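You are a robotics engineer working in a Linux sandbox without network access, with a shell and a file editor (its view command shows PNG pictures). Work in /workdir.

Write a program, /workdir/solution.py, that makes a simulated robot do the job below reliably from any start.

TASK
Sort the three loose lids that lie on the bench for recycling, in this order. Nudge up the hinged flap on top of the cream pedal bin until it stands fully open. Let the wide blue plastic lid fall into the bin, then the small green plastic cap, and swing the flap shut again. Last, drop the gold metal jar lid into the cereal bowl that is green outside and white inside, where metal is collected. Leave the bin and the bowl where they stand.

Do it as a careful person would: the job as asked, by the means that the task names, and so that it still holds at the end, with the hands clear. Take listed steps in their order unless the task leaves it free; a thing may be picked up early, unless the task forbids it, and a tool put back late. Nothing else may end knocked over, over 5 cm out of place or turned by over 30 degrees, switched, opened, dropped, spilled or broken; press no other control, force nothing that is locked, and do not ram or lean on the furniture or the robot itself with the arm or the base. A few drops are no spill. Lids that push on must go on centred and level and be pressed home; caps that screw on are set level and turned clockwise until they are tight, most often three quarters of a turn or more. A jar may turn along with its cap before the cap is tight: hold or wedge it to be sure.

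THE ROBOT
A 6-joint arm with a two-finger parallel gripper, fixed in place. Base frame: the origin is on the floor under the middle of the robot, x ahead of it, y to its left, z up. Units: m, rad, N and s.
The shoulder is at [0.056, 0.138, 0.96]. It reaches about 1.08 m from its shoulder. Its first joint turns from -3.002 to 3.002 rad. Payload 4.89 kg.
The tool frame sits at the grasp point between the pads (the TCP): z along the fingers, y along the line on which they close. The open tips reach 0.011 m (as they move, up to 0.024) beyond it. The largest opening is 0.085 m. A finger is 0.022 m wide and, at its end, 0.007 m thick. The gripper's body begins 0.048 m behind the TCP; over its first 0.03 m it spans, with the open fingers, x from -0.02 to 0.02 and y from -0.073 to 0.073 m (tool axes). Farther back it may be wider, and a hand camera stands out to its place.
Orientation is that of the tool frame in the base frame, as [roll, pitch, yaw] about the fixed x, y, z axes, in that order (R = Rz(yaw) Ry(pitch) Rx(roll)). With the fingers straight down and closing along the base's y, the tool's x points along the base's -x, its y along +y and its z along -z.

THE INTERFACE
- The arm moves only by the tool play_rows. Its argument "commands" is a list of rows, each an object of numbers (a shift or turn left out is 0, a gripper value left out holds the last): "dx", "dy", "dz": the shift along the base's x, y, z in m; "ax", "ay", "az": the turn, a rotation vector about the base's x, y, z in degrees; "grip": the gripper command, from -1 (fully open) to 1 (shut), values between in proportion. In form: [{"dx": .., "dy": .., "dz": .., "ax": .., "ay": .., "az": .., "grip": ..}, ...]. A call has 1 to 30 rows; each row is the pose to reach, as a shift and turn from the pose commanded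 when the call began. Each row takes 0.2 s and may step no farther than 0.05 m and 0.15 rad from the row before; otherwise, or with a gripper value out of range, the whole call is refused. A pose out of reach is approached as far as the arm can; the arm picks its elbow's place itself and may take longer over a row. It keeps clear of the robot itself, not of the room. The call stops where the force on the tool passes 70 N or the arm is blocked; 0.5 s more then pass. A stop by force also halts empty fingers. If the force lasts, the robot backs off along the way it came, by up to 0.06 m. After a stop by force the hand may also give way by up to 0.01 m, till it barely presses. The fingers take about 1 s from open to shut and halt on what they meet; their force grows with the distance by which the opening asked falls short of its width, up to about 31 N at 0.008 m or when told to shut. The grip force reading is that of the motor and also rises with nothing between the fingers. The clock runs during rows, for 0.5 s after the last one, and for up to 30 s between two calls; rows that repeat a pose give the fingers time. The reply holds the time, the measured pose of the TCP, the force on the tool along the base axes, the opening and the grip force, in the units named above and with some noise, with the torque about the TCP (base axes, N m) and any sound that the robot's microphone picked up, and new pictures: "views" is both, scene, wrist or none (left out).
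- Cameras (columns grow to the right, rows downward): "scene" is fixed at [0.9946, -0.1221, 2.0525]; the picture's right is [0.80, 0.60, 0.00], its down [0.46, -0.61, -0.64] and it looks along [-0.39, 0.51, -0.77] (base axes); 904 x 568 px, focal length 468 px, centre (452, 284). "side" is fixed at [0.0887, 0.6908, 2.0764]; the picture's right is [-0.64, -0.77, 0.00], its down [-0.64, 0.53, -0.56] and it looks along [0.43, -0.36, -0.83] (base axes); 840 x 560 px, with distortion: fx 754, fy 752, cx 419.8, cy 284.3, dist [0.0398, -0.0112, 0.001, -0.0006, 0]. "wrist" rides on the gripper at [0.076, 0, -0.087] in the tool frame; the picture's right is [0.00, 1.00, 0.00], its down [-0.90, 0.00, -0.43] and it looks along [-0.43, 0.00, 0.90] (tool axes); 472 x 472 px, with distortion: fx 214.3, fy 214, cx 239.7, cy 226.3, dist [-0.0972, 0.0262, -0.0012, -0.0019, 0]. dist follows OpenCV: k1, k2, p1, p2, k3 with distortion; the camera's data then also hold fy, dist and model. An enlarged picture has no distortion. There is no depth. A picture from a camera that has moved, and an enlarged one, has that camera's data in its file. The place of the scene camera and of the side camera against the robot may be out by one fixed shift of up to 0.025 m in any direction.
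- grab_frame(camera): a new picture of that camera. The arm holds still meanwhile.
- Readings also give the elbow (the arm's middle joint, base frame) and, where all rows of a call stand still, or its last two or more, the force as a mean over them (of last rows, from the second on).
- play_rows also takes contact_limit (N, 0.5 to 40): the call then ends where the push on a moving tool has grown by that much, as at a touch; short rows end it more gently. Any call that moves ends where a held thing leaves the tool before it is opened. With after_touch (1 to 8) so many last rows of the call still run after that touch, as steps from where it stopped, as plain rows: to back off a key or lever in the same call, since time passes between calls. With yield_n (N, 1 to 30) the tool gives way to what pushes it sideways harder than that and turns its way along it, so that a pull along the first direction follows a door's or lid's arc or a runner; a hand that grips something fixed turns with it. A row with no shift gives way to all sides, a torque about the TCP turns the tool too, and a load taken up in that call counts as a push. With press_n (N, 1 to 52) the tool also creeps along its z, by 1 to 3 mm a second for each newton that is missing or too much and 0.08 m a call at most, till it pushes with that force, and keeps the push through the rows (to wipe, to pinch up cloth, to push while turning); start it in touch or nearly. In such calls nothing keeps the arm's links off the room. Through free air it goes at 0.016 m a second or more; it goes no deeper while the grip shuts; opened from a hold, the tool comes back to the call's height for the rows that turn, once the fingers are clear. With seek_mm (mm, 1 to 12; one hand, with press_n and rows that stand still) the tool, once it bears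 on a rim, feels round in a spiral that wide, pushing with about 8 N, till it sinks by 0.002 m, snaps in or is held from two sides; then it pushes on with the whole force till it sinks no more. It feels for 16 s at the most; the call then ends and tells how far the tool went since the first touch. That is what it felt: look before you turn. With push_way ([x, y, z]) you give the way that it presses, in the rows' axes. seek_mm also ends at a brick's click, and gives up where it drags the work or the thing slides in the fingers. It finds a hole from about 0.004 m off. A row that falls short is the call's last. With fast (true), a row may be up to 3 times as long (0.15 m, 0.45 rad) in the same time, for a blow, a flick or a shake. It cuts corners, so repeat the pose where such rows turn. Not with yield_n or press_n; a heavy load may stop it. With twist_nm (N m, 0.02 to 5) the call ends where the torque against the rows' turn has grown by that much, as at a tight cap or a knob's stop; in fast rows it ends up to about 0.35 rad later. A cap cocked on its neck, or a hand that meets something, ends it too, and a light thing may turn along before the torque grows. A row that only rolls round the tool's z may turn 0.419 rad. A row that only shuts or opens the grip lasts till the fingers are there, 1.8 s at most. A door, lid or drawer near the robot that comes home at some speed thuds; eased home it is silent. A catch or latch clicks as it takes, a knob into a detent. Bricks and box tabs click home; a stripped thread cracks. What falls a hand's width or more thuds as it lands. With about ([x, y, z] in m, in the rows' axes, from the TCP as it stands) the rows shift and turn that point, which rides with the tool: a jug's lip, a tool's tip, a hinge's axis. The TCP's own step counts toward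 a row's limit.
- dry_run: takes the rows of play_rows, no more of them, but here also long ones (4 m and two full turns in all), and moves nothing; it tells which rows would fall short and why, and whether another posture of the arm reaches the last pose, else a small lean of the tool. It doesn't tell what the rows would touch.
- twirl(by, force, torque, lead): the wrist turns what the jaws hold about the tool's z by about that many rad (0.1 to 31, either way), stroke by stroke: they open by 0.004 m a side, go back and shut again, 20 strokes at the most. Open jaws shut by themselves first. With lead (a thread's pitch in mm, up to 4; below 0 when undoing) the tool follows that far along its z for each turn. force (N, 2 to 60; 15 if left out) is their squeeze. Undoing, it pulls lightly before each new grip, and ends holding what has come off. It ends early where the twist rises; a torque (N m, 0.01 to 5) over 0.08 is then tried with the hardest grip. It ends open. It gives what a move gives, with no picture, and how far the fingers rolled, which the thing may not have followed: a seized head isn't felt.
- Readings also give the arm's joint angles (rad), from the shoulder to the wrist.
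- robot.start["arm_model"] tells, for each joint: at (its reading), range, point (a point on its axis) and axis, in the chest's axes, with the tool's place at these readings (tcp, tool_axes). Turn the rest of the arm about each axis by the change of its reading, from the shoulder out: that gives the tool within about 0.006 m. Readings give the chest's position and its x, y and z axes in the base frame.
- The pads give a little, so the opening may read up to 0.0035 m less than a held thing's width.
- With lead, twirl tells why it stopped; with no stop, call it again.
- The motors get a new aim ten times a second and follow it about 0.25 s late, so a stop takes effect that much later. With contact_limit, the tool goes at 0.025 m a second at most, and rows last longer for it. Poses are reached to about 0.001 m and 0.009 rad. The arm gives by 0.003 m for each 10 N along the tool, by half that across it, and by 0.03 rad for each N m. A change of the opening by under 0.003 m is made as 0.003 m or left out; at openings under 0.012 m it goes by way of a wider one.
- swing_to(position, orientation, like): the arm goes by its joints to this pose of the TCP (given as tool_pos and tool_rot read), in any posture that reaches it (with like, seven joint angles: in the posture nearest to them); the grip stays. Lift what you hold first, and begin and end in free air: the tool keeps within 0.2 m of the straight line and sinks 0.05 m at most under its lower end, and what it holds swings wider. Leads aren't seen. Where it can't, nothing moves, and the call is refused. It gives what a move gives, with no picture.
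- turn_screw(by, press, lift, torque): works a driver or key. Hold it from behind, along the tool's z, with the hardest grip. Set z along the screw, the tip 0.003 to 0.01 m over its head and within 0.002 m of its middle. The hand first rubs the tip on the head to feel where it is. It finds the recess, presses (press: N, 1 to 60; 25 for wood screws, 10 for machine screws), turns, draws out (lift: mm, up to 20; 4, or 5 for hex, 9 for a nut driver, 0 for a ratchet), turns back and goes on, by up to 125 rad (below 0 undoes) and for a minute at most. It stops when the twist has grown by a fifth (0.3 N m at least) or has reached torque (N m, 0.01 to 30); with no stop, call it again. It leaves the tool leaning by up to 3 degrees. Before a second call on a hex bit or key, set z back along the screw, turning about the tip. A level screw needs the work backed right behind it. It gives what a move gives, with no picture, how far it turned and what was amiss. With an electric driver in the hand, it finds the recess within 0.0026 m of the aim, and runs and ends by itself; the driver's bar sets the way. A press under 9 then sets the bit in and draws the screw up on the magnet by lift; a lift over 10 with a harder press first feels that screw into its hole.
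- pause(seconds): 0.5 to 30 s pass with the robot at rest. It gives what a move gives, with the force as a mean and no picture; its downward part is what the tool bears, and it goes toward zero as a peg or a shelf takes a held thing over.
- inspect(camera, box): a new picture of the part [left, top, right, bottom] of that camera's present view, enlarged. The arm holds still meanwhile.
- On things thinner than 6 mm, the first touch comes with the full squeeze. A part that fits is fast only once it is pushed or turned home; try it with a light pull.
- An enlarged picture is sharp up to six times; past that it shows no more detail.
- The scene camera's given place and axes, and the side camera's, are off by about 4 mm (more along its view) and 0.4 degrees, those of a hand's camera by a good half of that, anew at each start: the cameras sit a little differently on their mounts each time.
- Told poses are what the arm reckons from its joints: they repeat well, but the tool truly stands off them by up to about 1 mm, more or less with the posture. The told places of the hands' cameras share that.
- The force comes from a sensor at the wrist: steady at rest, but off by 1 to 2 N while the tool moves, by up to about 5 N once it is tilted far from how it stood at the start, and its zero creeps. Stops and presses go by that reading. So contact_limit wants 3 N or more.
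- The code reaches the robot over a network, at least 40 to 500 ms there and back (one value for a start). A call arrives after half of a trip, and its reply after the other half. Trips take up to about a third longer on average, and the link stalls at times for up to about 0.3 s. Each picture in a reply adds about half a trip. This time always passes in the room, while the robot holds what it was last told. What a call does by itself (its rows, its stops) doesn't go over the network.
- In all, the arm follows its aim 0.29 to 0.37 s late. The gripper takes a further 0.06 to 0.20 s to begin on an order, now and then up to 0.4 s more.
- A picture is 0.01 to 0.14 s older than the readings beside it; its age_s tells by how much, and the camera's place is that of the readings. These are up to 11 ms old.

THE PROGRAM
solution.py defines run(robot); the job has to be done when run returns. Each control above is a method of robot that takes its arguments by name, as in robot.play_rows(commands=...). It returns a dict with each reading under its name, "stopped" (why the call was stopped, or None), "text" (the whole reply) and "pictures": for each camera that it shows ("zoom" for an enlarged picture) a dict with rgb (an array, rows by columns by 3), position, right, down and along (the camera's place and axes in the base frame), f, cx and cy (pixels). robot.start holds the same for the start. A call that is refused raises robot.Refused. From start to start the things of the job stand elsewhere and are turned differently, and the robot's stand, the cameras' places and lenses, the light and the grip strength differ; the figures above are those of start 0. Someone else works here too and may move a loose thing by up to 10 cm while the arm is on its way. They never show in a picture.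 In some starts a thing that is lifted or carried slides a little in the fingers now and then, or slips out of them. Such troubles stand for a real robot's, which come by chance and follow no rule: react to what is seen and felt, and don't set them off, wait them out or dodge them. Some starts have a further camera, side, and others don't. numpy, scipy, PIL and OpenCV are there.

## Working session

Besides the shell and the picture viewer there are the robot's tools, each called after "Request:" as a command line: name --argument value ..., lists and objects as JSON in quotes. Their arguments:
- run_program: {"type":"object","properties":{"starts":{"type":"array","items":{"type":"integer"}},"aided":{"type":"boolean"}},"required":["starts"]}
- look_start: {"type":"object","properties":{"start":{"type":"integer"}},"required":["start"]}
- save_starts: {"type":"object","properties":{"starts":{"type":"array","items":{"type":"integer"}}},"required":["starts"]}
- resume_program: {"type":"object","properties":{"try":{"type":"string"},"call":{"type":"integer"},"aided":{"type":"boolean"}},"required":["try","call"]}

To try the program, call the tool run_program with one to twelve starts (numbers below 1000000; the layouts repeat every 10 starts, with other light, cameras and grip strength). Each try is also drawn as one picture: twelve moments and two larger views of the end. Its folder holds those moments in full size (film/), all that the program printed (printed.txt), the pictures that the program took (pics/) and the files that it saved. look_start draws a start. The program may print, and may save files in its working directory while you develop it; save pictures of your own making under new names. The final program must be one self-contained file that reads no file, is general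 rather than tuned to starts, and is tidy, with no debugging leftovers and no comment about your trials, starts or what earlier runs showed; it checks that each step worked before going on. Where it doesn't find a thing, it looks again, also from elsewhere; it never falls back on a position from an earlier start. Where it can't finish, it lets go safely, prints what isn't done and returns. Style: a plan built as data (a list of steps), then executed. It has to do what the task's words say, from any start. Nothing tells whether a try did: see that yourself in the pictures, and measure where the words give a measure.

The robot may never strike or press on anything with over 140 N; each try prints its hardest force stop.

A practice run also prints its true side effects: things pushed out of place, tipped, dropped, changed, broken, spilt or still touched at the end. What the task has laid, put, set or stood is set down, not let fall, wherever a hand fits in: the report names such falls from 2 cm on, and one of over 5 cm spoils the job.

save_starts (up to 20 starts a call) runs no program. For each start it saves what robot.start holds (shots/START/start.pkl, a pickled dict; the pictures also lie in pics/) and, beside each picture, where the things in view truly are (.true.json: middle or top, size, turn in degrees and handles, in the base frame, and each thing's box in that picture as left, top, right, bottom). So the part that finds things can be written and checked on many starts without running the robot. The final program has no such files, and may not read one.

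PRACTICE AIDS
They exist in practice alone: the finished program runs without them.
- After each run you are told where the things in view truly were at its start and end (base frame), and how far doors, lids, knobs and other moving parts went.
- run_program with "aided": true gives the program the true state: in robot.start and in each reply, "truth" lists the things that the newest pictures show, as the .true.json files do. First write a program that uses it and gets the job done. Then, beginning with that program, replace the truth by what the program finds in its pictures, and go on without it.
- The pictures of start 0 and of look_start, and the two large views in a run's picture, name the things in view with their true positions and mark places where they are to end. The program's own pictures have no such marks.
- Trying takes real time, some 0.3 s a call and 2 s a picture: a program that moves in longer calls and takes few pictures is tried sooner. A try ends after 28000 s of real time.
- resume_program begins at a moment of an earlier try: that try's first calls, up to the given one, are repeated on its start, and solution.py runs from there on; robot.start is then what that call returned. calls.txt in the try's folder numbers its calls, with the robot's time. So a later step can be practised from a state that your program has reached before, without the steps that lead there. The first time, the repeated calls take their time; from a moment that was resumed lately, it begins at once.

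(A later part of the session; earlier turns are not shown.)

View /workdir/v/scene_a.png

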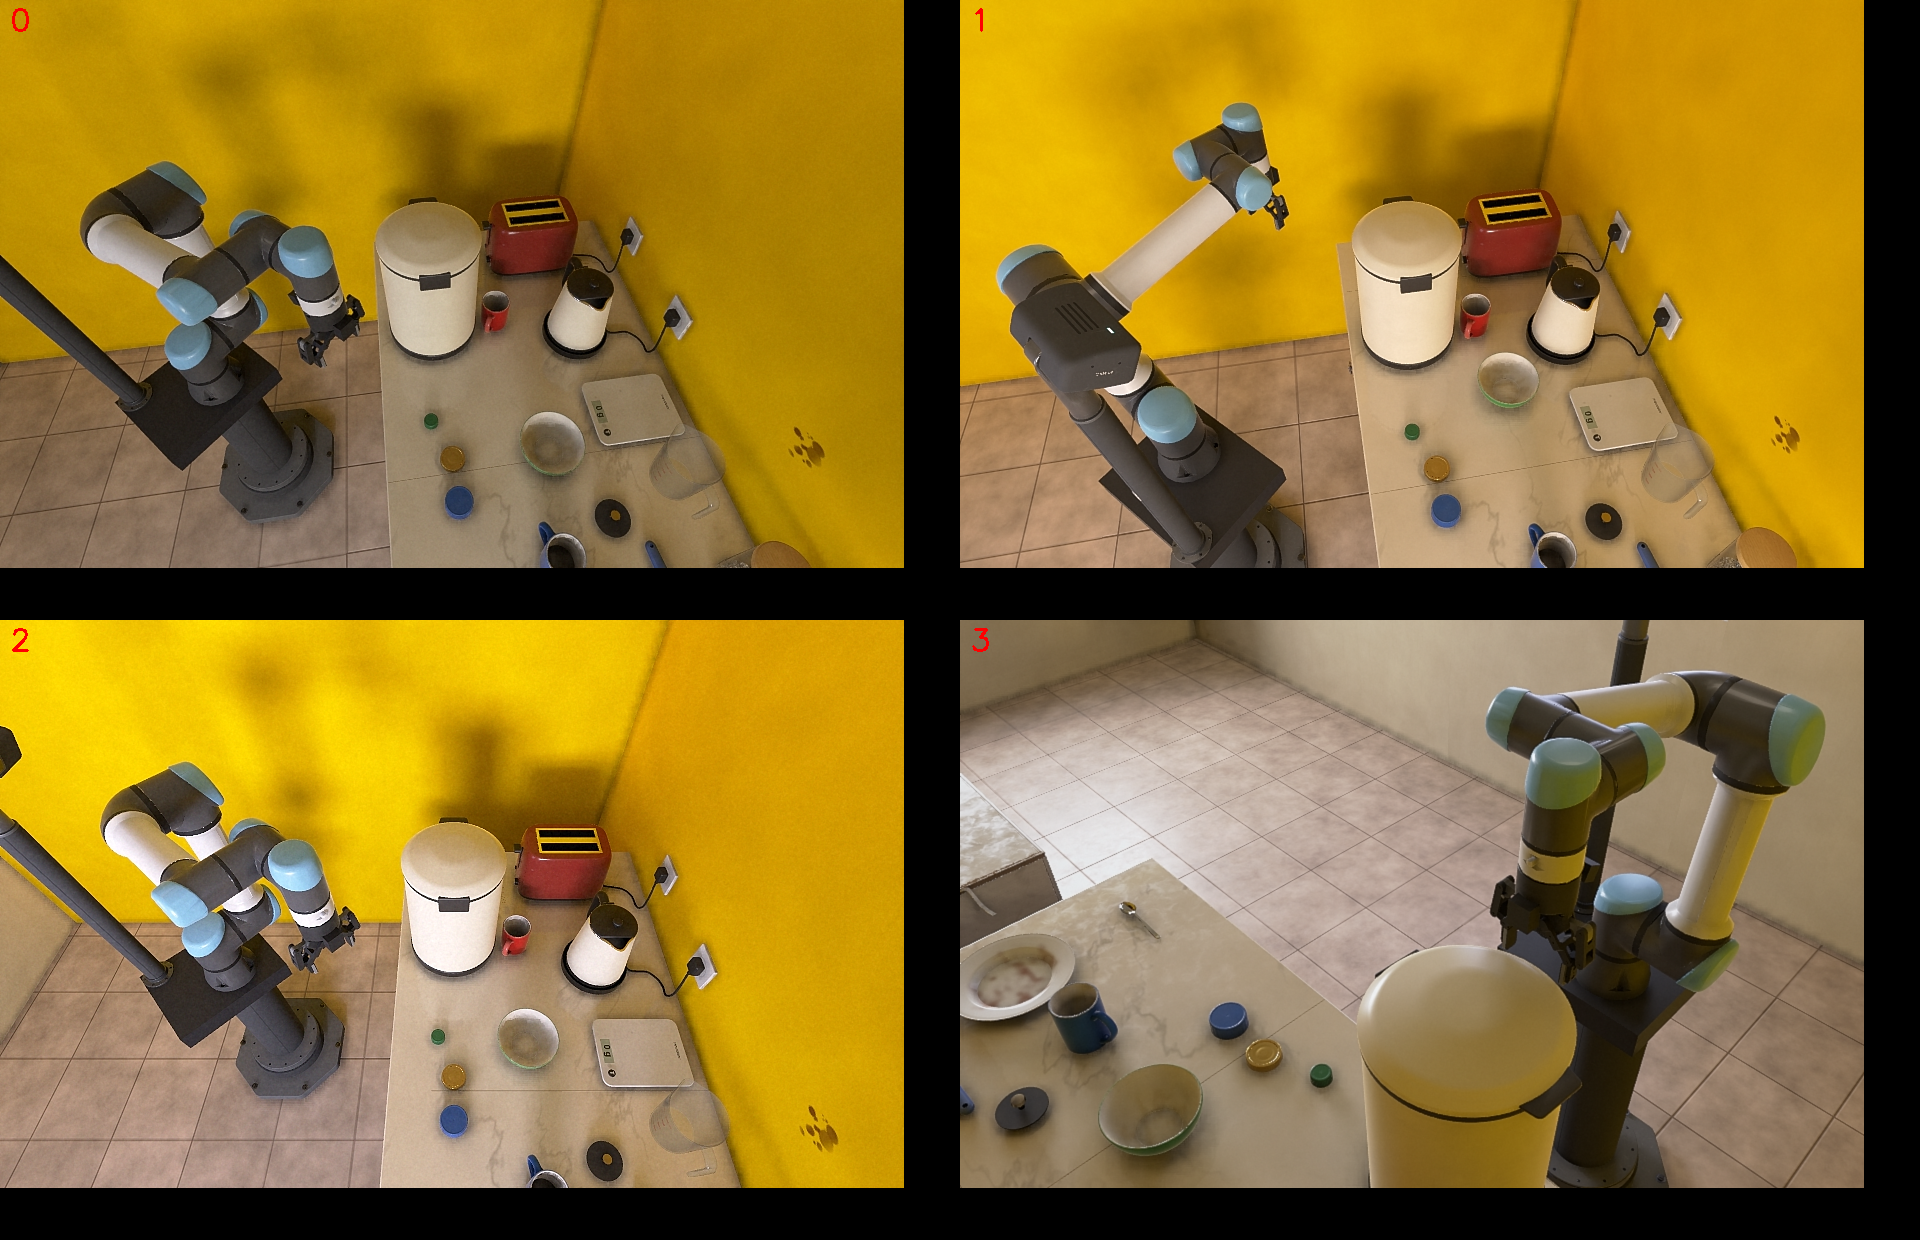

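View /workdir/v/scene_b.png

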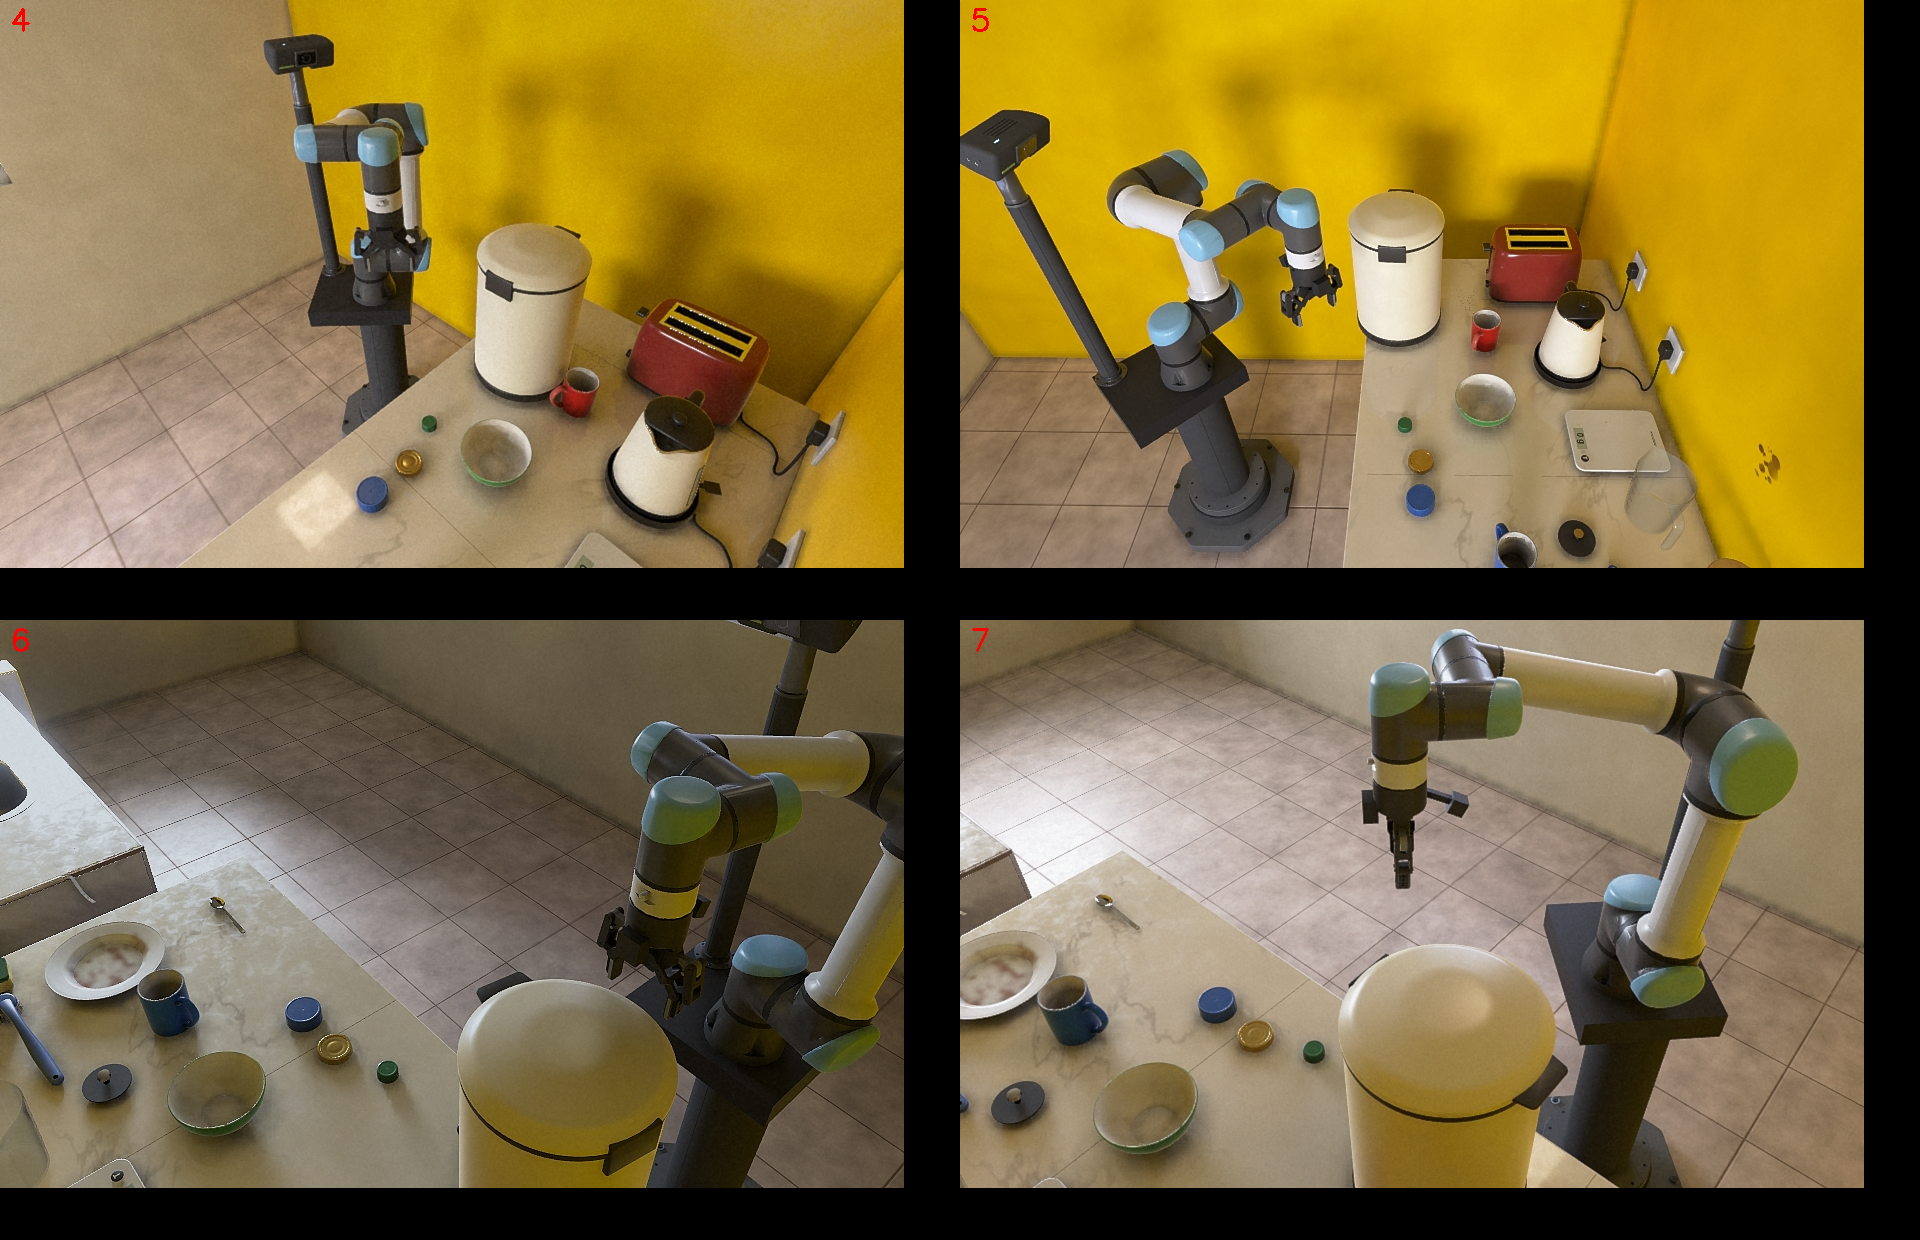

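View /workdir/v/scene_c.png

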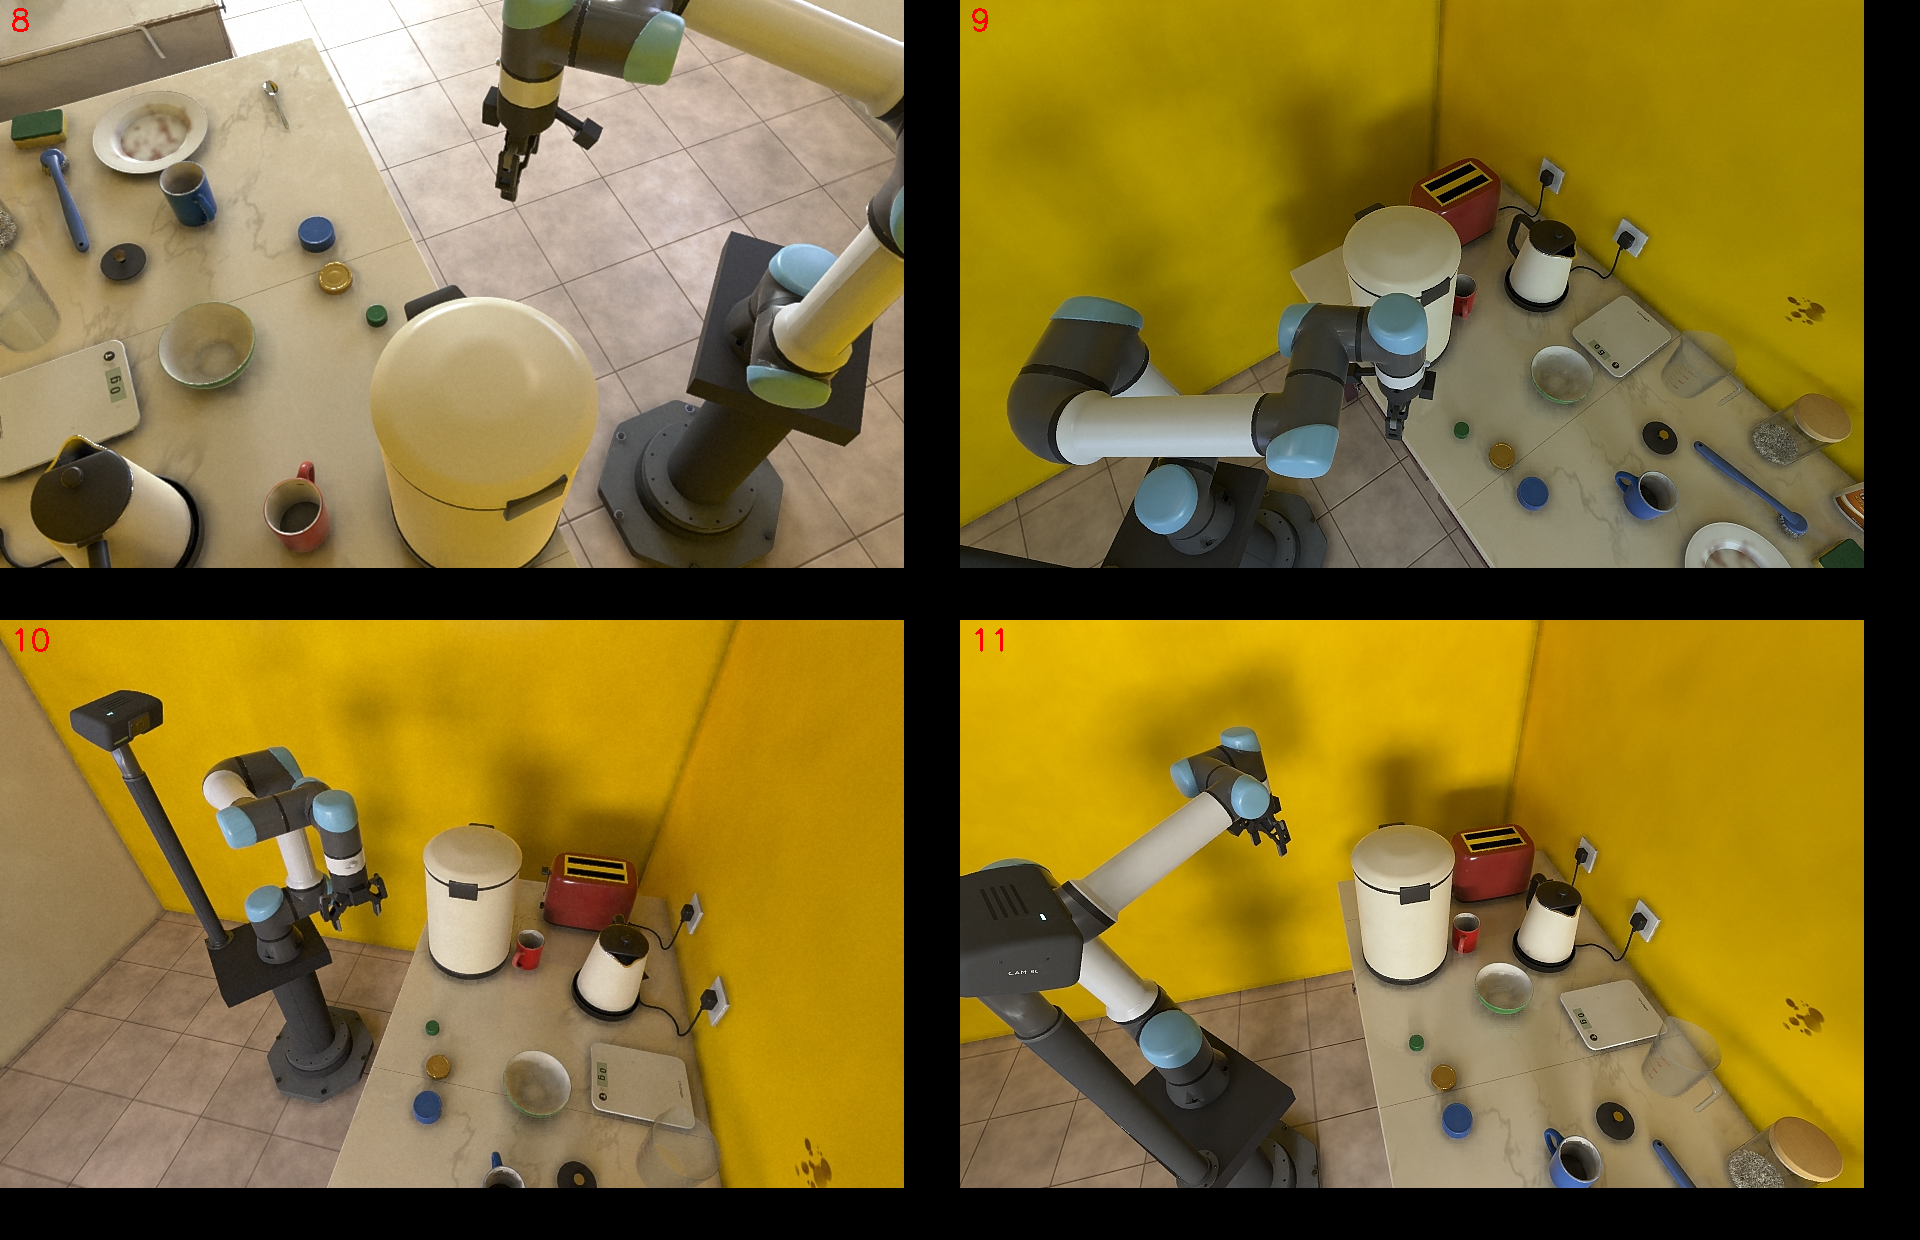

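```bash
cd /workdir; cat > lib0.py <<'E'
import numpy as np, pickle, math
from scipy.spatial.transform import Rotation as Rot
def unit(v):
    v=np.asarray(v,float); return v/np.linalg.norm(v)
def frame(z,x):
    z=unit(z); x=np.asarray(x,float); x=unit(x-z*(x@z)); return np.column_stack([x,np.cross(z,x),z])
UP=np.array([0,0,1.])
class A:
    def __init__(s,robot):
        s.r=robot; s.note(robot.start); s.n=0
    def note(s,rep):
        s.rep=rep
        if 'tool_pos' in rep:
            s.p=np.array(rep['tool_pos'],float); s.R=Rot.from_euler('xyz',rep['tool_rot']).as_matrix()
        return rep
    def path(s,poses,grip=None,step=0.04,turn=0.12,hold=0,**kw):
        pts=[]; p,R=s.p,s.R
        for q,Q in poses:
            q=np.asarray(q,float); rv=Rot.from_matrix(Q@R.T).as_rotvec()
            n=max(1,math.ceil(np.linalg.norm(q-p)/step),math.ceil(np.linalg.norm(rv)/turn))
            for i in range(1,n+1): pts.append((p+(q-p)*i/n,Rot.from_rotvec(rv*i/n).as_matrix()@R))
            p,R=q,Q
        pts+= [pts[-1]]*hold
        while pts:
            rows=[]
            while pts and len(rows)<30:
                q,Q=pts[0]; rv=Rot.from_matrix(Q@s.R.T).as_rotvec()
                if np.linalg.norm(rv)>2.9: break
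                pts.pop(0); d=q-s.p; a=np.degrees(rv)
                row=dict(dx=d[0],dy=d[1],dz=d[2],ax=a[0],ay=a[1],az=a[2]); row={k:float(v) for k,v in row.items()}
                if grip is not None: row['grip']=grip
                rows.append(row)
            rep=s.note(s.r.play_rows(commands=rows,**kw))
            if rep['stopped']: print('STOP',rep['stopped']); break
        return s.rep
    def grip(s,g): return s.note(s.r.play_rows(commands=[{'grip':g}]))
    def snap(s,cam,box=None,tag=''):
        rep=s.r.inspect(camera=cam,box=box) if box is not None else s.r.grab_frame(camera=cam)
        s.n+=1
        pic=rep['pictures']['zoom' if box is not None else cam]
        pickle.dump(dict(pic=pic,truth=rep.get('truth'),p=s.p,R=s.R),open(f'snap_{s.n:02d}_{cam}{tag}.pkl','wb'))
        return rep
def proj(pic,P):
    d=np.asarray(P,float)-pic['position']; z=d@pic['along']
    return np.stack([pic['cx']+pic['f']*(d@pic['right'])/z, pic['cy']+pic['f']*(d@pic['down'])/z],-1)
E
cat lib0.py > solution.py; cat >> solution.py <<'E'
def run(robot):
    a=A(robot); T=robot.start['truth']; print(type(T)); print(T)
    things=T if isinstance(T,list) else T['things']
    lid=[t for t in things if t['name']=='pedal bin lid'][0]
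    piv=np.array(lid['pivot']); h=np.array(lid['handles'][0]); u=unit((h-piv)*[1,1,0]); c=piv+u*0.126
    sc=robot.start['pictures']['scene']
    def zoom(cam,P,r):
        x,y=proj(robot.start['pictures'][cam],P); rep=a.snap(cam,[int(x-r),int(y-r),int(x+r),int(y+r)]); return rep
    rep=zoom('scene',a.p+[0,0,.1],110); print(rep['text']); print({k:v for k,v in rep['pictures']['zoom'].items() if k!='rgb'},rep['pictures']['zoom']['rgb'].shape, list(rep))
    zoom('side',a.p+[0,0,.1],150)
    rep=a.snap('wrist',[0,0,472,472]); print({k:v for k,v in rep['pictures']['zoom'].items() if k!='rgb'},rep['pictures']['zoom']['rgb'].shape)
    a.path([(a.p+[-.05,0,.25],a.R)]); print(a.rep['text'])
    out=unit(c*[1,1,0])
    R=frame(-UP,-out)
    a.path([(c+[0,0,.25]+0*out,R)]); a.snap('wrist'); a.snap('wrist',[0,0,472,472])
    R=frame(-UP,out)
    R=frame(-UP*.9-out*.43,-out)
    a.path([(c+[0,0,.2]+0.02*out,R)]); a.snap('wrist',[0,0,472,472]); print(a.rep['text'])
    R=frame(-UP,-out)
    a.path([(c+[0,0,.25]-0.2*out,R)])
    w=np.cross(UP,u); w=w if w@out>0 else -w
    R=frame(w,u)
    P=c+u*0.145-w*0.14
    a.path([(P+[0,0,.2],frame(w,-UP)),(P+[0,0,.2],R),(P,R)]); print(a.rep['text'])
    a.snap('wrist'); a.snap('wrist',[0,0,472,472]); a.snap('scene'); a.snap('side')
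E
```

```text
(no output)
```

Request:
run_program --starts '[0]' --aided true

```text
start 0: the program crashed; ended at 9 s after 12 calls; force stops 0; side effects: none; picture: runs/002_start0/film.png
truly, at the start (base frame, m): pedal bin lid middle [0.48, 0.482, 1.263], turned to -0.0 degrees (shut 0.0, open 94.0); lid middle [0.834, 0.127, 0.913], turned -45.0 degrees; pedal bin middle [0.481, 0.481, 1.072], turned -135.0 degrees; lid middle [0.665, 0.24, 0.909], turned -45.0 degrees; lid middle [0.764, 0.198, 0.907], turned -45.0 degrees; cereal bowl middle [0.938, 0.351, 0.934], turned 68.0 degrees
truly, at the end (base frame, m): pedal bin lid middle [0.48, 0.482, 1.263], turned to -0.0 degrees (shut 0.0, open 94.0); lid middle [0.834, 0.127, 0.913], turned -45.0 degrees; pedal bin middle [0.481, 0.481, 1.072], turned -135.0 degrees; lid middle [0.665, 0.24, 0.909], turned -45.0 degrees; lid middle [0.764, 0.198, 0.907], turned -45.0 degrees; cereal bowl middle [0.938, 0.351, 0.934], turned 68.0 degrees
truly, parts that move: pedal bin lid turns from 0 (shut) to 94 (open) degrees: -0 at the start, -0 to -0 on the way, -0 at the end
, -0.1221,  2.0525]), 'right': array([0.7985, 0.6019, 0.    ]), 'down': array([ 0.4624, -0.6134, -0.6403]), 'along': array([-0.3854,  0.5113, -0.7681]), 'f': 1208.7, 'cx': 759.2, 'cy': 183.3, 'age_s': 0.018} (568, 904, 3) ['stopped', 'text', '2.58 times; it has an f, cx and cy of its own', 'truth', 'pictures']
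{'position': array([0.4364, 0.1475, 1.3176]), 'right': array([ 0.0014,  1.    , -0.0015]), 'down': array([ 9.028e-01, -6.000e-04,  4.300e-01]), 'along': array([ 0.43  , -0.002 , -0.9028]), 'f': 195.6, 'cx': 238.0, 'cy': 224.3, 'age_s': 0.028} (472, 472, 3)
time_s: 2.7
tool_pos: [0.4619, 0.1481, 1.4756]
tool_rot: [3.141, 0.002, 3.14]
force: [0.4, -0.2, 0.4]
torque: [0.02, 0.06, -0.01]
width: 0.0851
grasp_force: 0.1
joint angles: [0.035, 0.374, 0.0, 0.021, 0.398, 1.571, 0.037]
elbow: [0.2151, 0.0119, 1.3562]
out of reach, approached as far as the arm can: row 7 (row 7: joint 3 at its end (1 is at the shoulder); short by 0.004 m and 0.0 rad)
joints allow a turn about the tool's z of: [2.967, -2.967]
chest position: [0.0, -0.0001, 0.96]
chest axes: [[1.0, 0.0, 0.0], [0.0, 1.0, 0.0], [0.0, 0.0, 1.0]]
time_s: 4.8
tool_pos: [0.4615, 0.1694, 1.4713]
tool_rot: [-3.136, -0.002, -3.091]
force: [-0.1, -0.1, 0.0]
torque: [0.02, -0.03, 0.01]
width: 0.0851
grasp_force: 0.1
joint angles: [0.089, 0.387, 0.0, 0.019, 0.405, 1.576, 0.038]
elbow: [0.219, 0.021, 1.354]
out of reach, approached as far as the arm can: row 1 (row 1: joint 3 at its end (1 is at the shoulder); short by 0.029 m and 0.07 rad)
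joints allow a turn about the tool's z of: [2.967, -2.967]
chest position: [-0.0001, -0.0001, 0.96]
chest axes: [[1.0, 0.0, 0.0], [0.0, 1.0, 0.0], [0.0, 0.0, 1.0]]
Traceback (most recent call last):
  File "solution.py", line 69, in run
    a.path([(P+[0,0,.2],frame(w,-UP)),(P+[0,0,.2],R),(P,R)]); print(a.rep['text'])
    ~~~~~~^^^^^^^^^^^^^^^^^^^^^^^^^^^^^^^^^^^^^^^^^^^^^^^^^^
  File "solution.py", line 33, in path
    rep=s.note(s.r.play_rows(commands=rows,**kw))
               ~~~~~~~~~~~~~^^^^^^^^^^^^^^^^^^^^
Refused: row 1 steps farther than a row can; nothing moved
```

```bash
cd /workdir; ls -R runs/002_start0 | head -60; cat runs/002_start0/calls.txt | cut -c1-200; head -c 2500 runs/002_start0/printed.txt; ls
```

```text
runs/002_start0:
calls.txt
film
film.png
pics
printed.txt
snap_01_scene.pkl
snap_02_side.pkl
snap_03_wrist.pkl
snap_04_wrist.pkl
snap_05_wrist.pkl
snap_06_wrist.pkl
solution.py

runs/002_start0/film:
00_0s.png
01_0s.png
02_0s.png
03_6s.png
04_6s.png
05_6s.png
06_6s.png
07_6s.png
08_6s.png
09_9s.png
10_9s.png
11_9s.png

runs/002_start0/pics:
000_scene.json
000_scene.png
000_side.json
000_side.png
000_wrist.json
000_wrist.png
001_zoom.json
001_zoom.png
002_zoom.json
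002_zoom.png
003_zoom.json
003_zoom.png
006_wrist.json
006_wrist.png
007_zoom.json
007_zoom.png
009_zoom.json
009_zoom.png
1 0.1 s inspect
2 0.2 s inspect
3 0.3 s inspect
4 2.7 s play_rows
5 3.7 s play_rows
6 3.8 s grab_frame
7 3.9 s inspect
8 4.8 s play_rows
9 4.9 s inspect
10 6.1 s play_rows
11 8.7 s play_rows
<class 'list'>
[{'name': 'pedal bin lid', 'centre': [0.48, 0.482, 1.263], 'handles': [[0.384, 0.578, 1.251]], 'moves': 'turns', 'axis': [0.71, 0.71, 0.0], 'pivot': [0.569, 0.392, 1.249], 'now': -0.0, 'shut_open': [0.0, 94.0]}, {'name': 'lid', 'centre': [0.834, 0.127, 0.913], 'size': [0.066, 0.065, 0.026], 'yaw': -45.0, 'tilt': 0, 'foot_top_z': [0.9, 0.926]}, {'name': 'pedal bin', 'centre': [0.481, 0.481, 1.072], 'size': [0.25, 0.25, 0.345], 'yaw': -135.0, 'tilt': 0, 'foot_top_z': [0.9, 1.245]}, {'name': 'lid', 'centre': [0.665, 0.24, 0.909], 'size': [0.037, 0.037, 0.018], 'yaw': -45.0, 'tilt': 0, 'foot_top_z': [0.9, 0.918]}, {'name': 'lid', 'centre': [0.764, 0.198, 0.907], 'size': [0.061, 0.061, 0.014], 'yaw': -45.0, 'tilt': 0, 'foot_top_z': [0.9, 0.914]}, {'name': 'cereal bowl', 'centre': [0.938, 0.351, 0.934], 'size': [0.15, 0.148, 0.068], 'yaw': 68.0, 'tilt': 0, 'foot_top_z': [0.9, 0.968]}]
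2.58 times; it has an f, cx and cy of its own
{'position': array([ 0.9946, -0.1221,  2.0525]), 'right': array([0.7985, 0.6019, 0.    ]), 'down': array([ 0.4624, -0.6134, -0.6403]), 'along': array([-0.3854,  0.5113, -0.7681]), 'f': 1208.7, 'cx': 759.2, 'cy': 183.3, 'age_s': 0.018} (568, 904, 3) ['stopped', 'text', '2.58 times; it has an f, cx and cy of its own', 'truth', 'pictures']
{'position': array([0.4364, 0.1475, 1.3176]), 'right': array([ 0.0014,  1.    , -0.0015]), 'down': array([ 9.028e-01, -6.000e-04,  4.300e-01]), 'along': array([ 0.43  , -0.002 , -0.9028]), 'f': 195.6, 'cx': 238.0, 'cy': 224.3, 'age_s': 0.028} (472, 472, 3)
time_s: 2.7
tool_pos: [0.4619, 0.1481, 1.4756]
tool_rot: [3.141, 0.002, 3.14]
force: [0.4, -0.2, 0.4]
torque: [0.02, 0.06, -0.01]
width: 0.0851
grasp_force: 0.1
joint angles: [0.035, 0.374, 0.0, 0.021, 0.398, 1.571, 0.037]
elbow: [0.2151, 0.0119, 1.3562]
out of reach, approached as far as the arm can: row 7 (row 7: joint 3 at its end (1 is at the shoulder); short by 0.004 m and 0.0 rad)
joints allow a turn about the tool's z of: [2.967, -2.967]
chest position: [0.0, -0.0001, 0.96]
chest axes: [[1.0, 0.0, 0.0], [0.0, 1.0, 0.0], [0.0, 0.0, 1.0]]
time_s: 4.8
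tool_pos: [0.4615, 0.1694, 1.4713]
tool_rot: [-3.136, -0.002, -3.091]
force: [-0.1, -0.1, 0.0]
torque: [0.02, -0.03, 0.01]
width: 0.0851
grasp_force: 0.1
joint angles: [0.089, 0.387, 0.0, 0.019, 0.405, 1.576, 0.038]
elbow: [0.219, 0.021, 1.354]
out of reach, approached as far as the arm can: row 1 (row 1: joint 3 at its end (1 is at the shoulder); short by 0.029 m and 0.07 rad)
joints alib0.py
mont.py
pics
runs
shots
solution.py
start0
tools_show.py
v
```

View /workdir/runs/002_start0/pics/001_zoom.png

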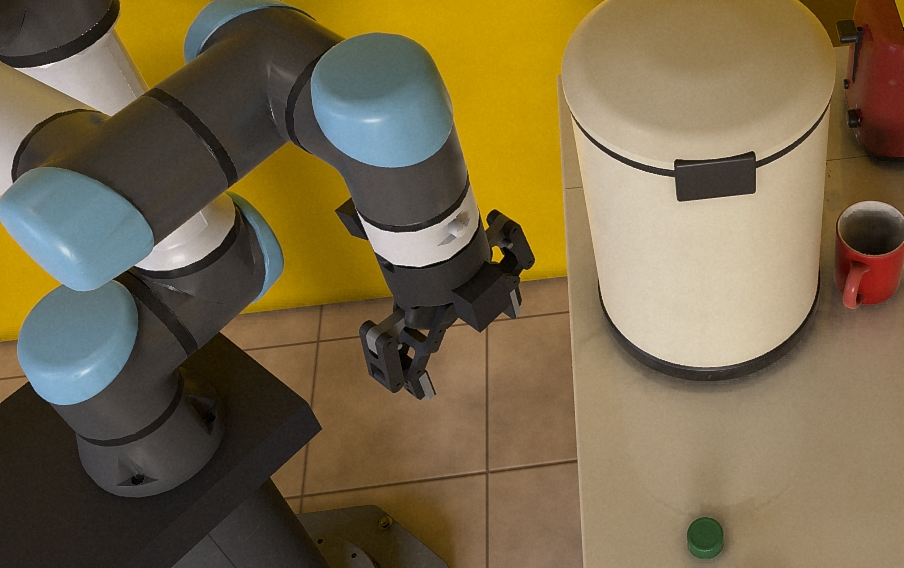

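View /workdir/runs/002_start0/pics/002_zoom.png

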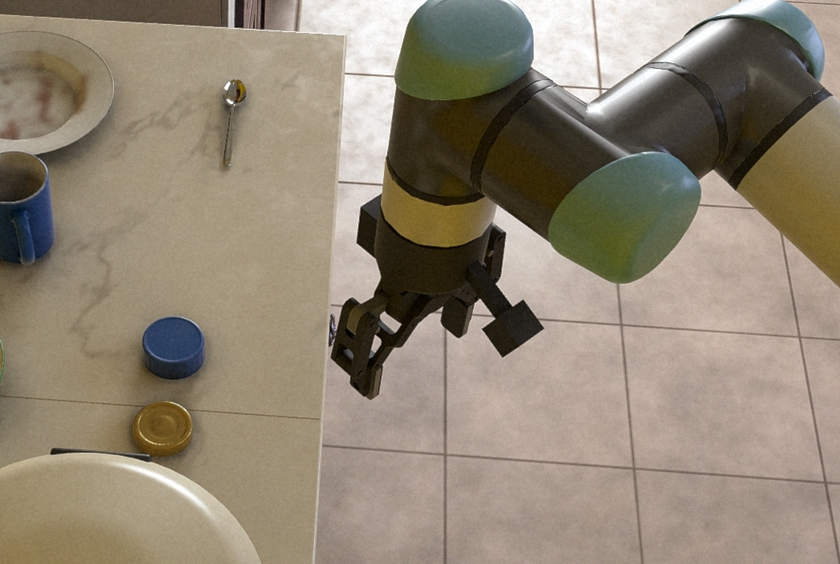

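View /workdir/runs/002_start0/pics/006_wrist.png

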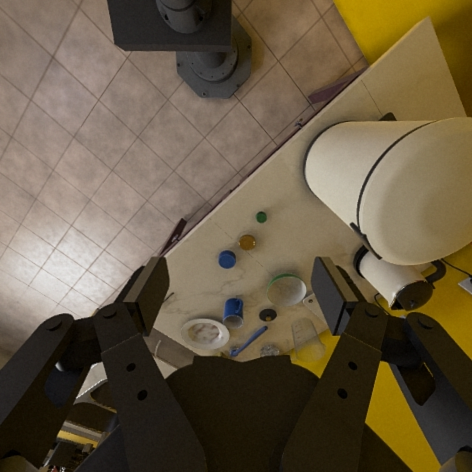

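```bash
cd /workdir; cat > meas.py <<'E'
import pickle, numpy as np
def load(s): return pickle.load(open(f'/workdir/shots/{s}/start.pkl','rb'))
def back(p,x,y,z):
    d=p['along']+p['right']*(x-p['cx'])/p['f']+p['down']*(y-p['cy'])/p['f']; return p['position']+d*(z-p['position'][2])/d[2]
p=load(5)['pictures']['scene']
al=np.array([-1,1,0])/2**.5; out=np.array([1,1,0])/2**.5
def pr(n,P): print(n,np.round(P,3),'along %.3f out %.3f'%(P@al,P@out))
pr('wall',back(p,100,357,0)); pr('wall',back(p,380,359,0))
pr('bench edge',back(p,385,560,.9)); pr('bench edge',back(p,404,350,.9)); pr('bench end',back(p,510,259,.9)); pr('bench end back',back(p,655,259,.9))
pr('bin',np.array([.405,.532,1.])); pr('blue',np.array([.87,.163,1.])); pr('green',np.array([.7,.276,1.])); pr('gold',np.array([.799,.233,1.]))
pr('redmug',back(p,526,316,.99)); pr('kettle',back(p,620,303,1.13)); pr('bluemug',back(p,557,545,.99)); pr('toaster',back(p,575,238,1.09))
E
python3 meas.py
```

```text
wall [-1.23  -0.229  0.   ] along 0.708 out -1.031
wall [-0.27   0.752  0.   ] along 0.723 out 0.341
bench edge [ 0.848 -0.029  0.9  ] along -0.620 out 0.579
bench edge [0.423 0.383 0.9  ] along -0.028 out 0.570
bench end [0.355 0.914 0.9  ] along 0.395 out 0.898
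bench end back [0.698 1.271 0.9  ] along 0.405 out 1.392
bin [0.405 0.532 1.   ] along 0.090 out 0.663
blue [0.87  0.163 1.   ] along -0.500 out 0.730
green [0.7   0.276 1.   ] along -0.300 out 0.690
gold [0.799 0.233 1.   ] along -0.400 out 0.730
redmug [0.629 0.667 0.99 ] along 0.027 out 0.917
kettle [0.849 0.759 1.13 ] along -0.064 out 1.137
bluemug [1.097 0.217 0.99 ] along -0.622 out 0.929
toaster [0.573 0.946 1.09 ] along 0.264 out 1.074
```

```bash
cd /workdir; cat > kin0.py <<'E'
class Kin:
    def __init__(s,start):
        m=start['arm_model']; ch=np.array(start['chest position'])
        pt=np.array(m['point'])+ch; ax=np.array(m['axis']); tcp=np.array(m['tcp'])+ch
        s.base=pt[0]; n=ax[1]; z=ax[6]
        flat=lambda v: v-n*(v@n)
        s.upper=np.linalg.norm(flat(pt[3]-pt[1])); s.fore=np.linalg.norm(flat(pt[4]-pt[3]))
        s.hand=(tcp-pt[5])@z; W=tcp-z*s.hand
        s.side=(W-s.base)@n; s.neck=np.linalg.norm(flat(W-pt[4]))
        s.lim=np.array(m['range'])[[0,1,3,4,5,6]]
    def ik(s,p,R):
        p=np.atleast_2d(p); R=R.reshape(-1,3,3); z=R[:,:,2]; x=R[:,:,0]
        W=p-z*s.hand; d=W-s.base; rr=np.hypot(d[:,0],d[:,1])
        q1=np.arctan2(d[:,1],d[:,0])-np.arcsin(np.clip(s.side/rr,-1,1))
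        o=np.zeros_like(q1); r=np.stack([np.cos(q1),np.sin(q1),o],1); n=np.stack([-np.sin(q1),np.cos(q1),o],1)
        a=np.cross(n,z); a/=np.linalg.norm(a,axis=1)[:,None]
        W1=W+a*s.neck-n*s.side; e=W1-s.base; h=(e*r).sum(1); v=e[:,2]; D=np.hypot(h,v)
        c=(D*D-s.upper**2-s.fore**2)/(2*s.upper*s.fore); q3=np.arccos(np.clip(c,-1,1))
        q2=np.arctan2(h,v)-np.arctan2(s.fore*np.sin(q3),s.upper+s.fore*np.cos(q3))
        q4=q2+q3+np.arctan2(-a[:,2],-(a*r).sum(1))
        q5=np.arccos((z*n).sum(1))
        q6=np.arctan2((np.cross(a,x)*z).sum(1),(a*x).sum(1))
        return np.stack([q1,q2,q3,q4,q5,q6],1),D
E
cat lib0.py kin0.py > t.py; cat >> t.py <<'E'
for s in (0,1,6):
    st=pickle.load(open(f'shots/{s}/start.pkl','rb')); k=Kin(st); print(vars(k))
    print(k.ik(np.array(st['tool_pos']),Rot.from_euler('xyz',st['tool_rot']).as_matrix()),st['joint angles'])
print(k.ik(np.array([0.4615, 0.1694, 1.4713]),Rot.from_euler('xyz',[-3.136, -0.002, -3.091]).as_matrix()),[0.089, 0.387, 0.0, 0.019, 0.405, 1.576, 0.038])
E
python3 t.py
cat lib0.py kin0.py > solution.py; cat >> solution.py <<'E'
def run(robot):
    a=A(robot); k=Kin(robot.start); things=robot.start['truth']
    lid=[t for t in things if t['name']=='pedal bin lid'][0]
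    piv=np.array(lid['pivot']); h=np.array(lid['handles'][0]); u=unit((h-piv)*[1,1,0]); c=piv+u*0.126
    out=unit(c*[1,1,0]); w=np.cross(UP,u); w=w if w@out>0 else -w
    def show(): print(a.rep['tool_pos'],a.rep['joint angles'],np.round(k.ik(a.p,a.R)[0],3),a.rep['force'],a.rep['width'])
    def tilt(t): t=math.radians(t); return frame(-UP*math.cos(t)+out*math.sin(t),-out-UP)
    a.path([(out*.45+UP*1.42,tilt(25))]); show(); a.snap('wrist')
    a.path([(out*.6+UP*1.43,tilt(35))]); show(); a.snap('wrist'); a.snap('wrist',[0,0,472,472])
    a.path([(out*.6+u*.14+UP*1.38,tilt(30))]); show(); rep=a.snap('wrist'); x,y=proj(rep['pictures']['wrist'],h); a.snap('wrist',[int(x-80),int(y-80),int(x+80),int(y+80)])
    ph=math.radians(30); z=w*math.cos(ph)-u*math.sin(ph); R=frame(z,-u)
    P=c+u*0.141-w*0.015-z*0.024
    a.path([(P-z*.1+UP*.1,R),(P-z*.07,R)],grip=0.3); show()
    a.snap('wrist'); rep=a.snap('scene'); x,y=proj(rep['pictures']['scene'],h); a.snap('scene',[int(x-100),int(y-60),int(x+100),int(y+60)])
    x,y=proj(robot.start['pictures']['side'],h); a.snap('side',[int(x-100),int(y-60),int(x+100),int(y+60)])
E
```

```text
{'base': array([ 5.99e-02, -1.00e-04,  9.60e-01]), 'upper': np.float64(0.42500207719977834), 'fore': np.float64(0.39202920733927704), 'hand': np.float64(0.24209998999999996), 'side': np.float64(0.1339589143743125), 'neck': np.float64(0.09995224926152899), 'lim': array([[-2.96706,  2.96706],
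       [-1.65806,  1.95477],
       [ 0.03491,  2.86234],
       [-1.15192,  4.76475],
       [-2.96706,  2.96706],
       [-3.05433,  3.05433]])}
(array([[ 0.03134641, -0.06046594,  1.40728702,  1.34483558,  1.57032334,
         0.032939  ]]), array([0.62334327])) [0.031, -0.061, 0.0, 1.408, 1.346, 1.571, 0.031]
{'base': array([0.06  , 0.    , 0.9601]), 'upper': np.float64(0.42497573673316485), 'fore': np.float64(0.3919954183268061), 'hand': np.float64(0.24198688000000002), 'side': np.float64(0.1340406417472896), 'neck': np.float64(0.10000073593831522), 'lim': array([[-2.96706,  2.96706],
       [-1.65806,  1.95477],
       [ 0.03491,  2.86234],
       [-1.15192,  4.76475],
       [-2.96706,  2.96706],
       [-3.05433,  3.05433]])}
(array([[-0.15248939, -0.12013551,  1.46088733,  1.34066203,  1.57021051,
        -0.15208207]]), array([0.60894192])) [-0.152, -0.12, 0.0, 1.461, 1.34, 1.571, -0.152]
{'base': array([5.99e-02, 1.00e-04, 9.60e-01]), 'upper': np.float64(0.4249472954101109), 'fore': np.float64(0.3920231879050914), 'hand': np.float64(0.24207356999999977), 'side': np.float64(0.13396473209951731), 'neck': np.float64(0.10000926540808988), 'lim': array([[-2.96706,  2.96706],
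       [-1.65806,  1.95477],
       [ 0.03491,  2.86234],
       [-1.15192,  4.76475],
       [-2.96706,  2.96706],
       [-3.05433,  3.05433]])}
(array([[-0.2573133 , -0.15270235,  1.48743272,  1.33457921,  1.57022327,
        -0.257906  ]]), array([0.60166866])) [-0.257, -0.154, 0.0, 1.489, 1.335, 1.571, -0.257]
(array([[0.08973189, 0.39669702, 0.        , 0.39447971, 1.57630644,
        0.03913975]]), array([0.81704062])) [0.089, 0.387, 0.0, 0.019, 0.405, 1.576, 0.038]
```

Request:
run_program --starts '[0]' --aided true

```text
start 0: the program ran to its end; ended at 10 s after 13 calls; force stops 0; side effects: none; picture: runs/003_start0/film.png
truly, at the start (base frame, m): pedal bin lid middle [0.48, 0.482, 1.263], turned to -0.0 degrees (shut 0.0, open 94.0); lid middle [0.834, 0.127, 0.913], turned -45.0 degrees; pedal bin middle [0.481, 0.481, 1.072], turned -135.0 degrees; lid middle [0.665, 0.24, 0.909], turned -45.0 degrees; lid middle [0.764, 0.198, 0.907], turned -45.0 degrees; cereal bowl middle [0.938, 0.351, 0.934], turned 68.0 degrees
truly, at the end (base frame, m): pedal bin lid middle [0.48, 0.482, 1.263], turned to -0.0 degrees (shut 0.0, open 94.0); lid middle [0.834, 0.127, 0.913], turned -45.0 degrees; pedal bin middle [0.481, 0.481, 1.072], turned -135.0 degrees; lid middle [0.665, 0.24, 0.909], turned -45.0 degrees; lid middle [0.764, 0.198, 0.907], turned -45.0 degrees; cereal bowl middle [0.938, 0.351, 0.934], turned 68.0 degrees; pedal middle [0.375, 0.587, 0.939], turned to -0.0 degrees (shut 0.0, open 6.0)
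truly, parts that move: pedal bin lid turns from 0 (shut) to 94 (open) degrees: -0 at the start, -0 to -0 on the way, -0 at the end; pedal turns from 0 (shut) to 6 (open) degrees: -0 at the start, -0 to -0 on the way, -0 at the end
[0.3173, 0.3185, 1.4206] [0.475, -0.307, 0.0, 1.237, 1.349, 1.44, -0.286] [[ 0.476 -0.308  1.239  1.351  1.442 -0.284]] [-0.4, 0.0, -0.1] 0.0851
[0.424, 0.4251, 1.4297] [0.562, -0.063, 0.0, 1.133, 1.667, 1.44, -0.183] [[ 0.563 -0.063  1.134  1.668  1.442 -0.182]] [-0.8, 0.1, -0.4] 0.0851
[0.3249, 0.5239, 1.3797] [0.897, 0.016, 0.0, 1.15, 1.689, 1.63, 0.098] [[0.897 0.016 1.151 1.691 1.629 0.098]] [-0.7, 0.1, -0.5] 0.0851
[0.2528, 0.5381, 1.3503] [1.375, 0.183, 0.0, 1.689, 3.346, 2.697, -1.445] [[ 1.375  0.184  1.689  3.346  2.697 -1.445]] [-1.8, 1.6, -0.4] 0.0301
```

```bash
cd /workdir; cat runs/003_start0/calls.txt; ls runs/003_start0/pics; cat > m.py <<'E'
import sys,cv2,numpy as np
out=sys.argv[1]; cols=int(sys.argv[2]); H=int(sys.argv[3]); fs=sys.argv[4:]
ims=[]
for f in fs:
    im=cv2.imread(f); im=cv2.resize(im,(int(im.shape[1]*H/im.shape[0]),H),interpolation=cv2.INTER_AREA if H<im.shape[0] else cv2.INTER_CUBIC); cv2.putText(im,'/'.join(f.split('/')[-3::2])[-32:],(4,14),0,.45,(255,0,255),1); ims.append(im)
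rows=[np.hstack(ims[i:i+cols]) for i in range(0,len(ims),cols)]; W=max(r.shape[1] for r in rows)
cv2.imwrite(out,np.vstack([np.pad(r,((0,0),(0,W-r.shape[1]),(0,0))) for r in rows]))
E
python3 m.py v/a.png 3 472 $(ls runs/003_start0/pics/*.png | tail -n +4)
```

```text
1 2.6 s play_rows
2 2.6 s grab_frame
3 4.4 s play_rows
4 4.5 s grab_frame
5 4.6 s inspect
6 6.2 s play_rows
7 6.2 s grab_frame
8 6.3 s inspect
9 9.9 s play_rows
10 10.0 s grab_frame
11 10.1 s grab_frame
12 10.2 s inspect
13 10.3 s inspect
000_scene.json
000_scene.png
000_side.json
000_side.png
000_wrist.json
000_wrist.png
002_wrist.json
002_wrist.png
004_wrist.json
004_wrist.png
005_zoom.json
005_zoom.png
008_wrist.json
008_wrist.png
009_zoom.json
009_zoom.png
011_wrist.json
011_wrist.png
012_scene.json
012_scene.png
013_zoom.json
013_zoom.png
014_zoom.json
014_zoom.png
```

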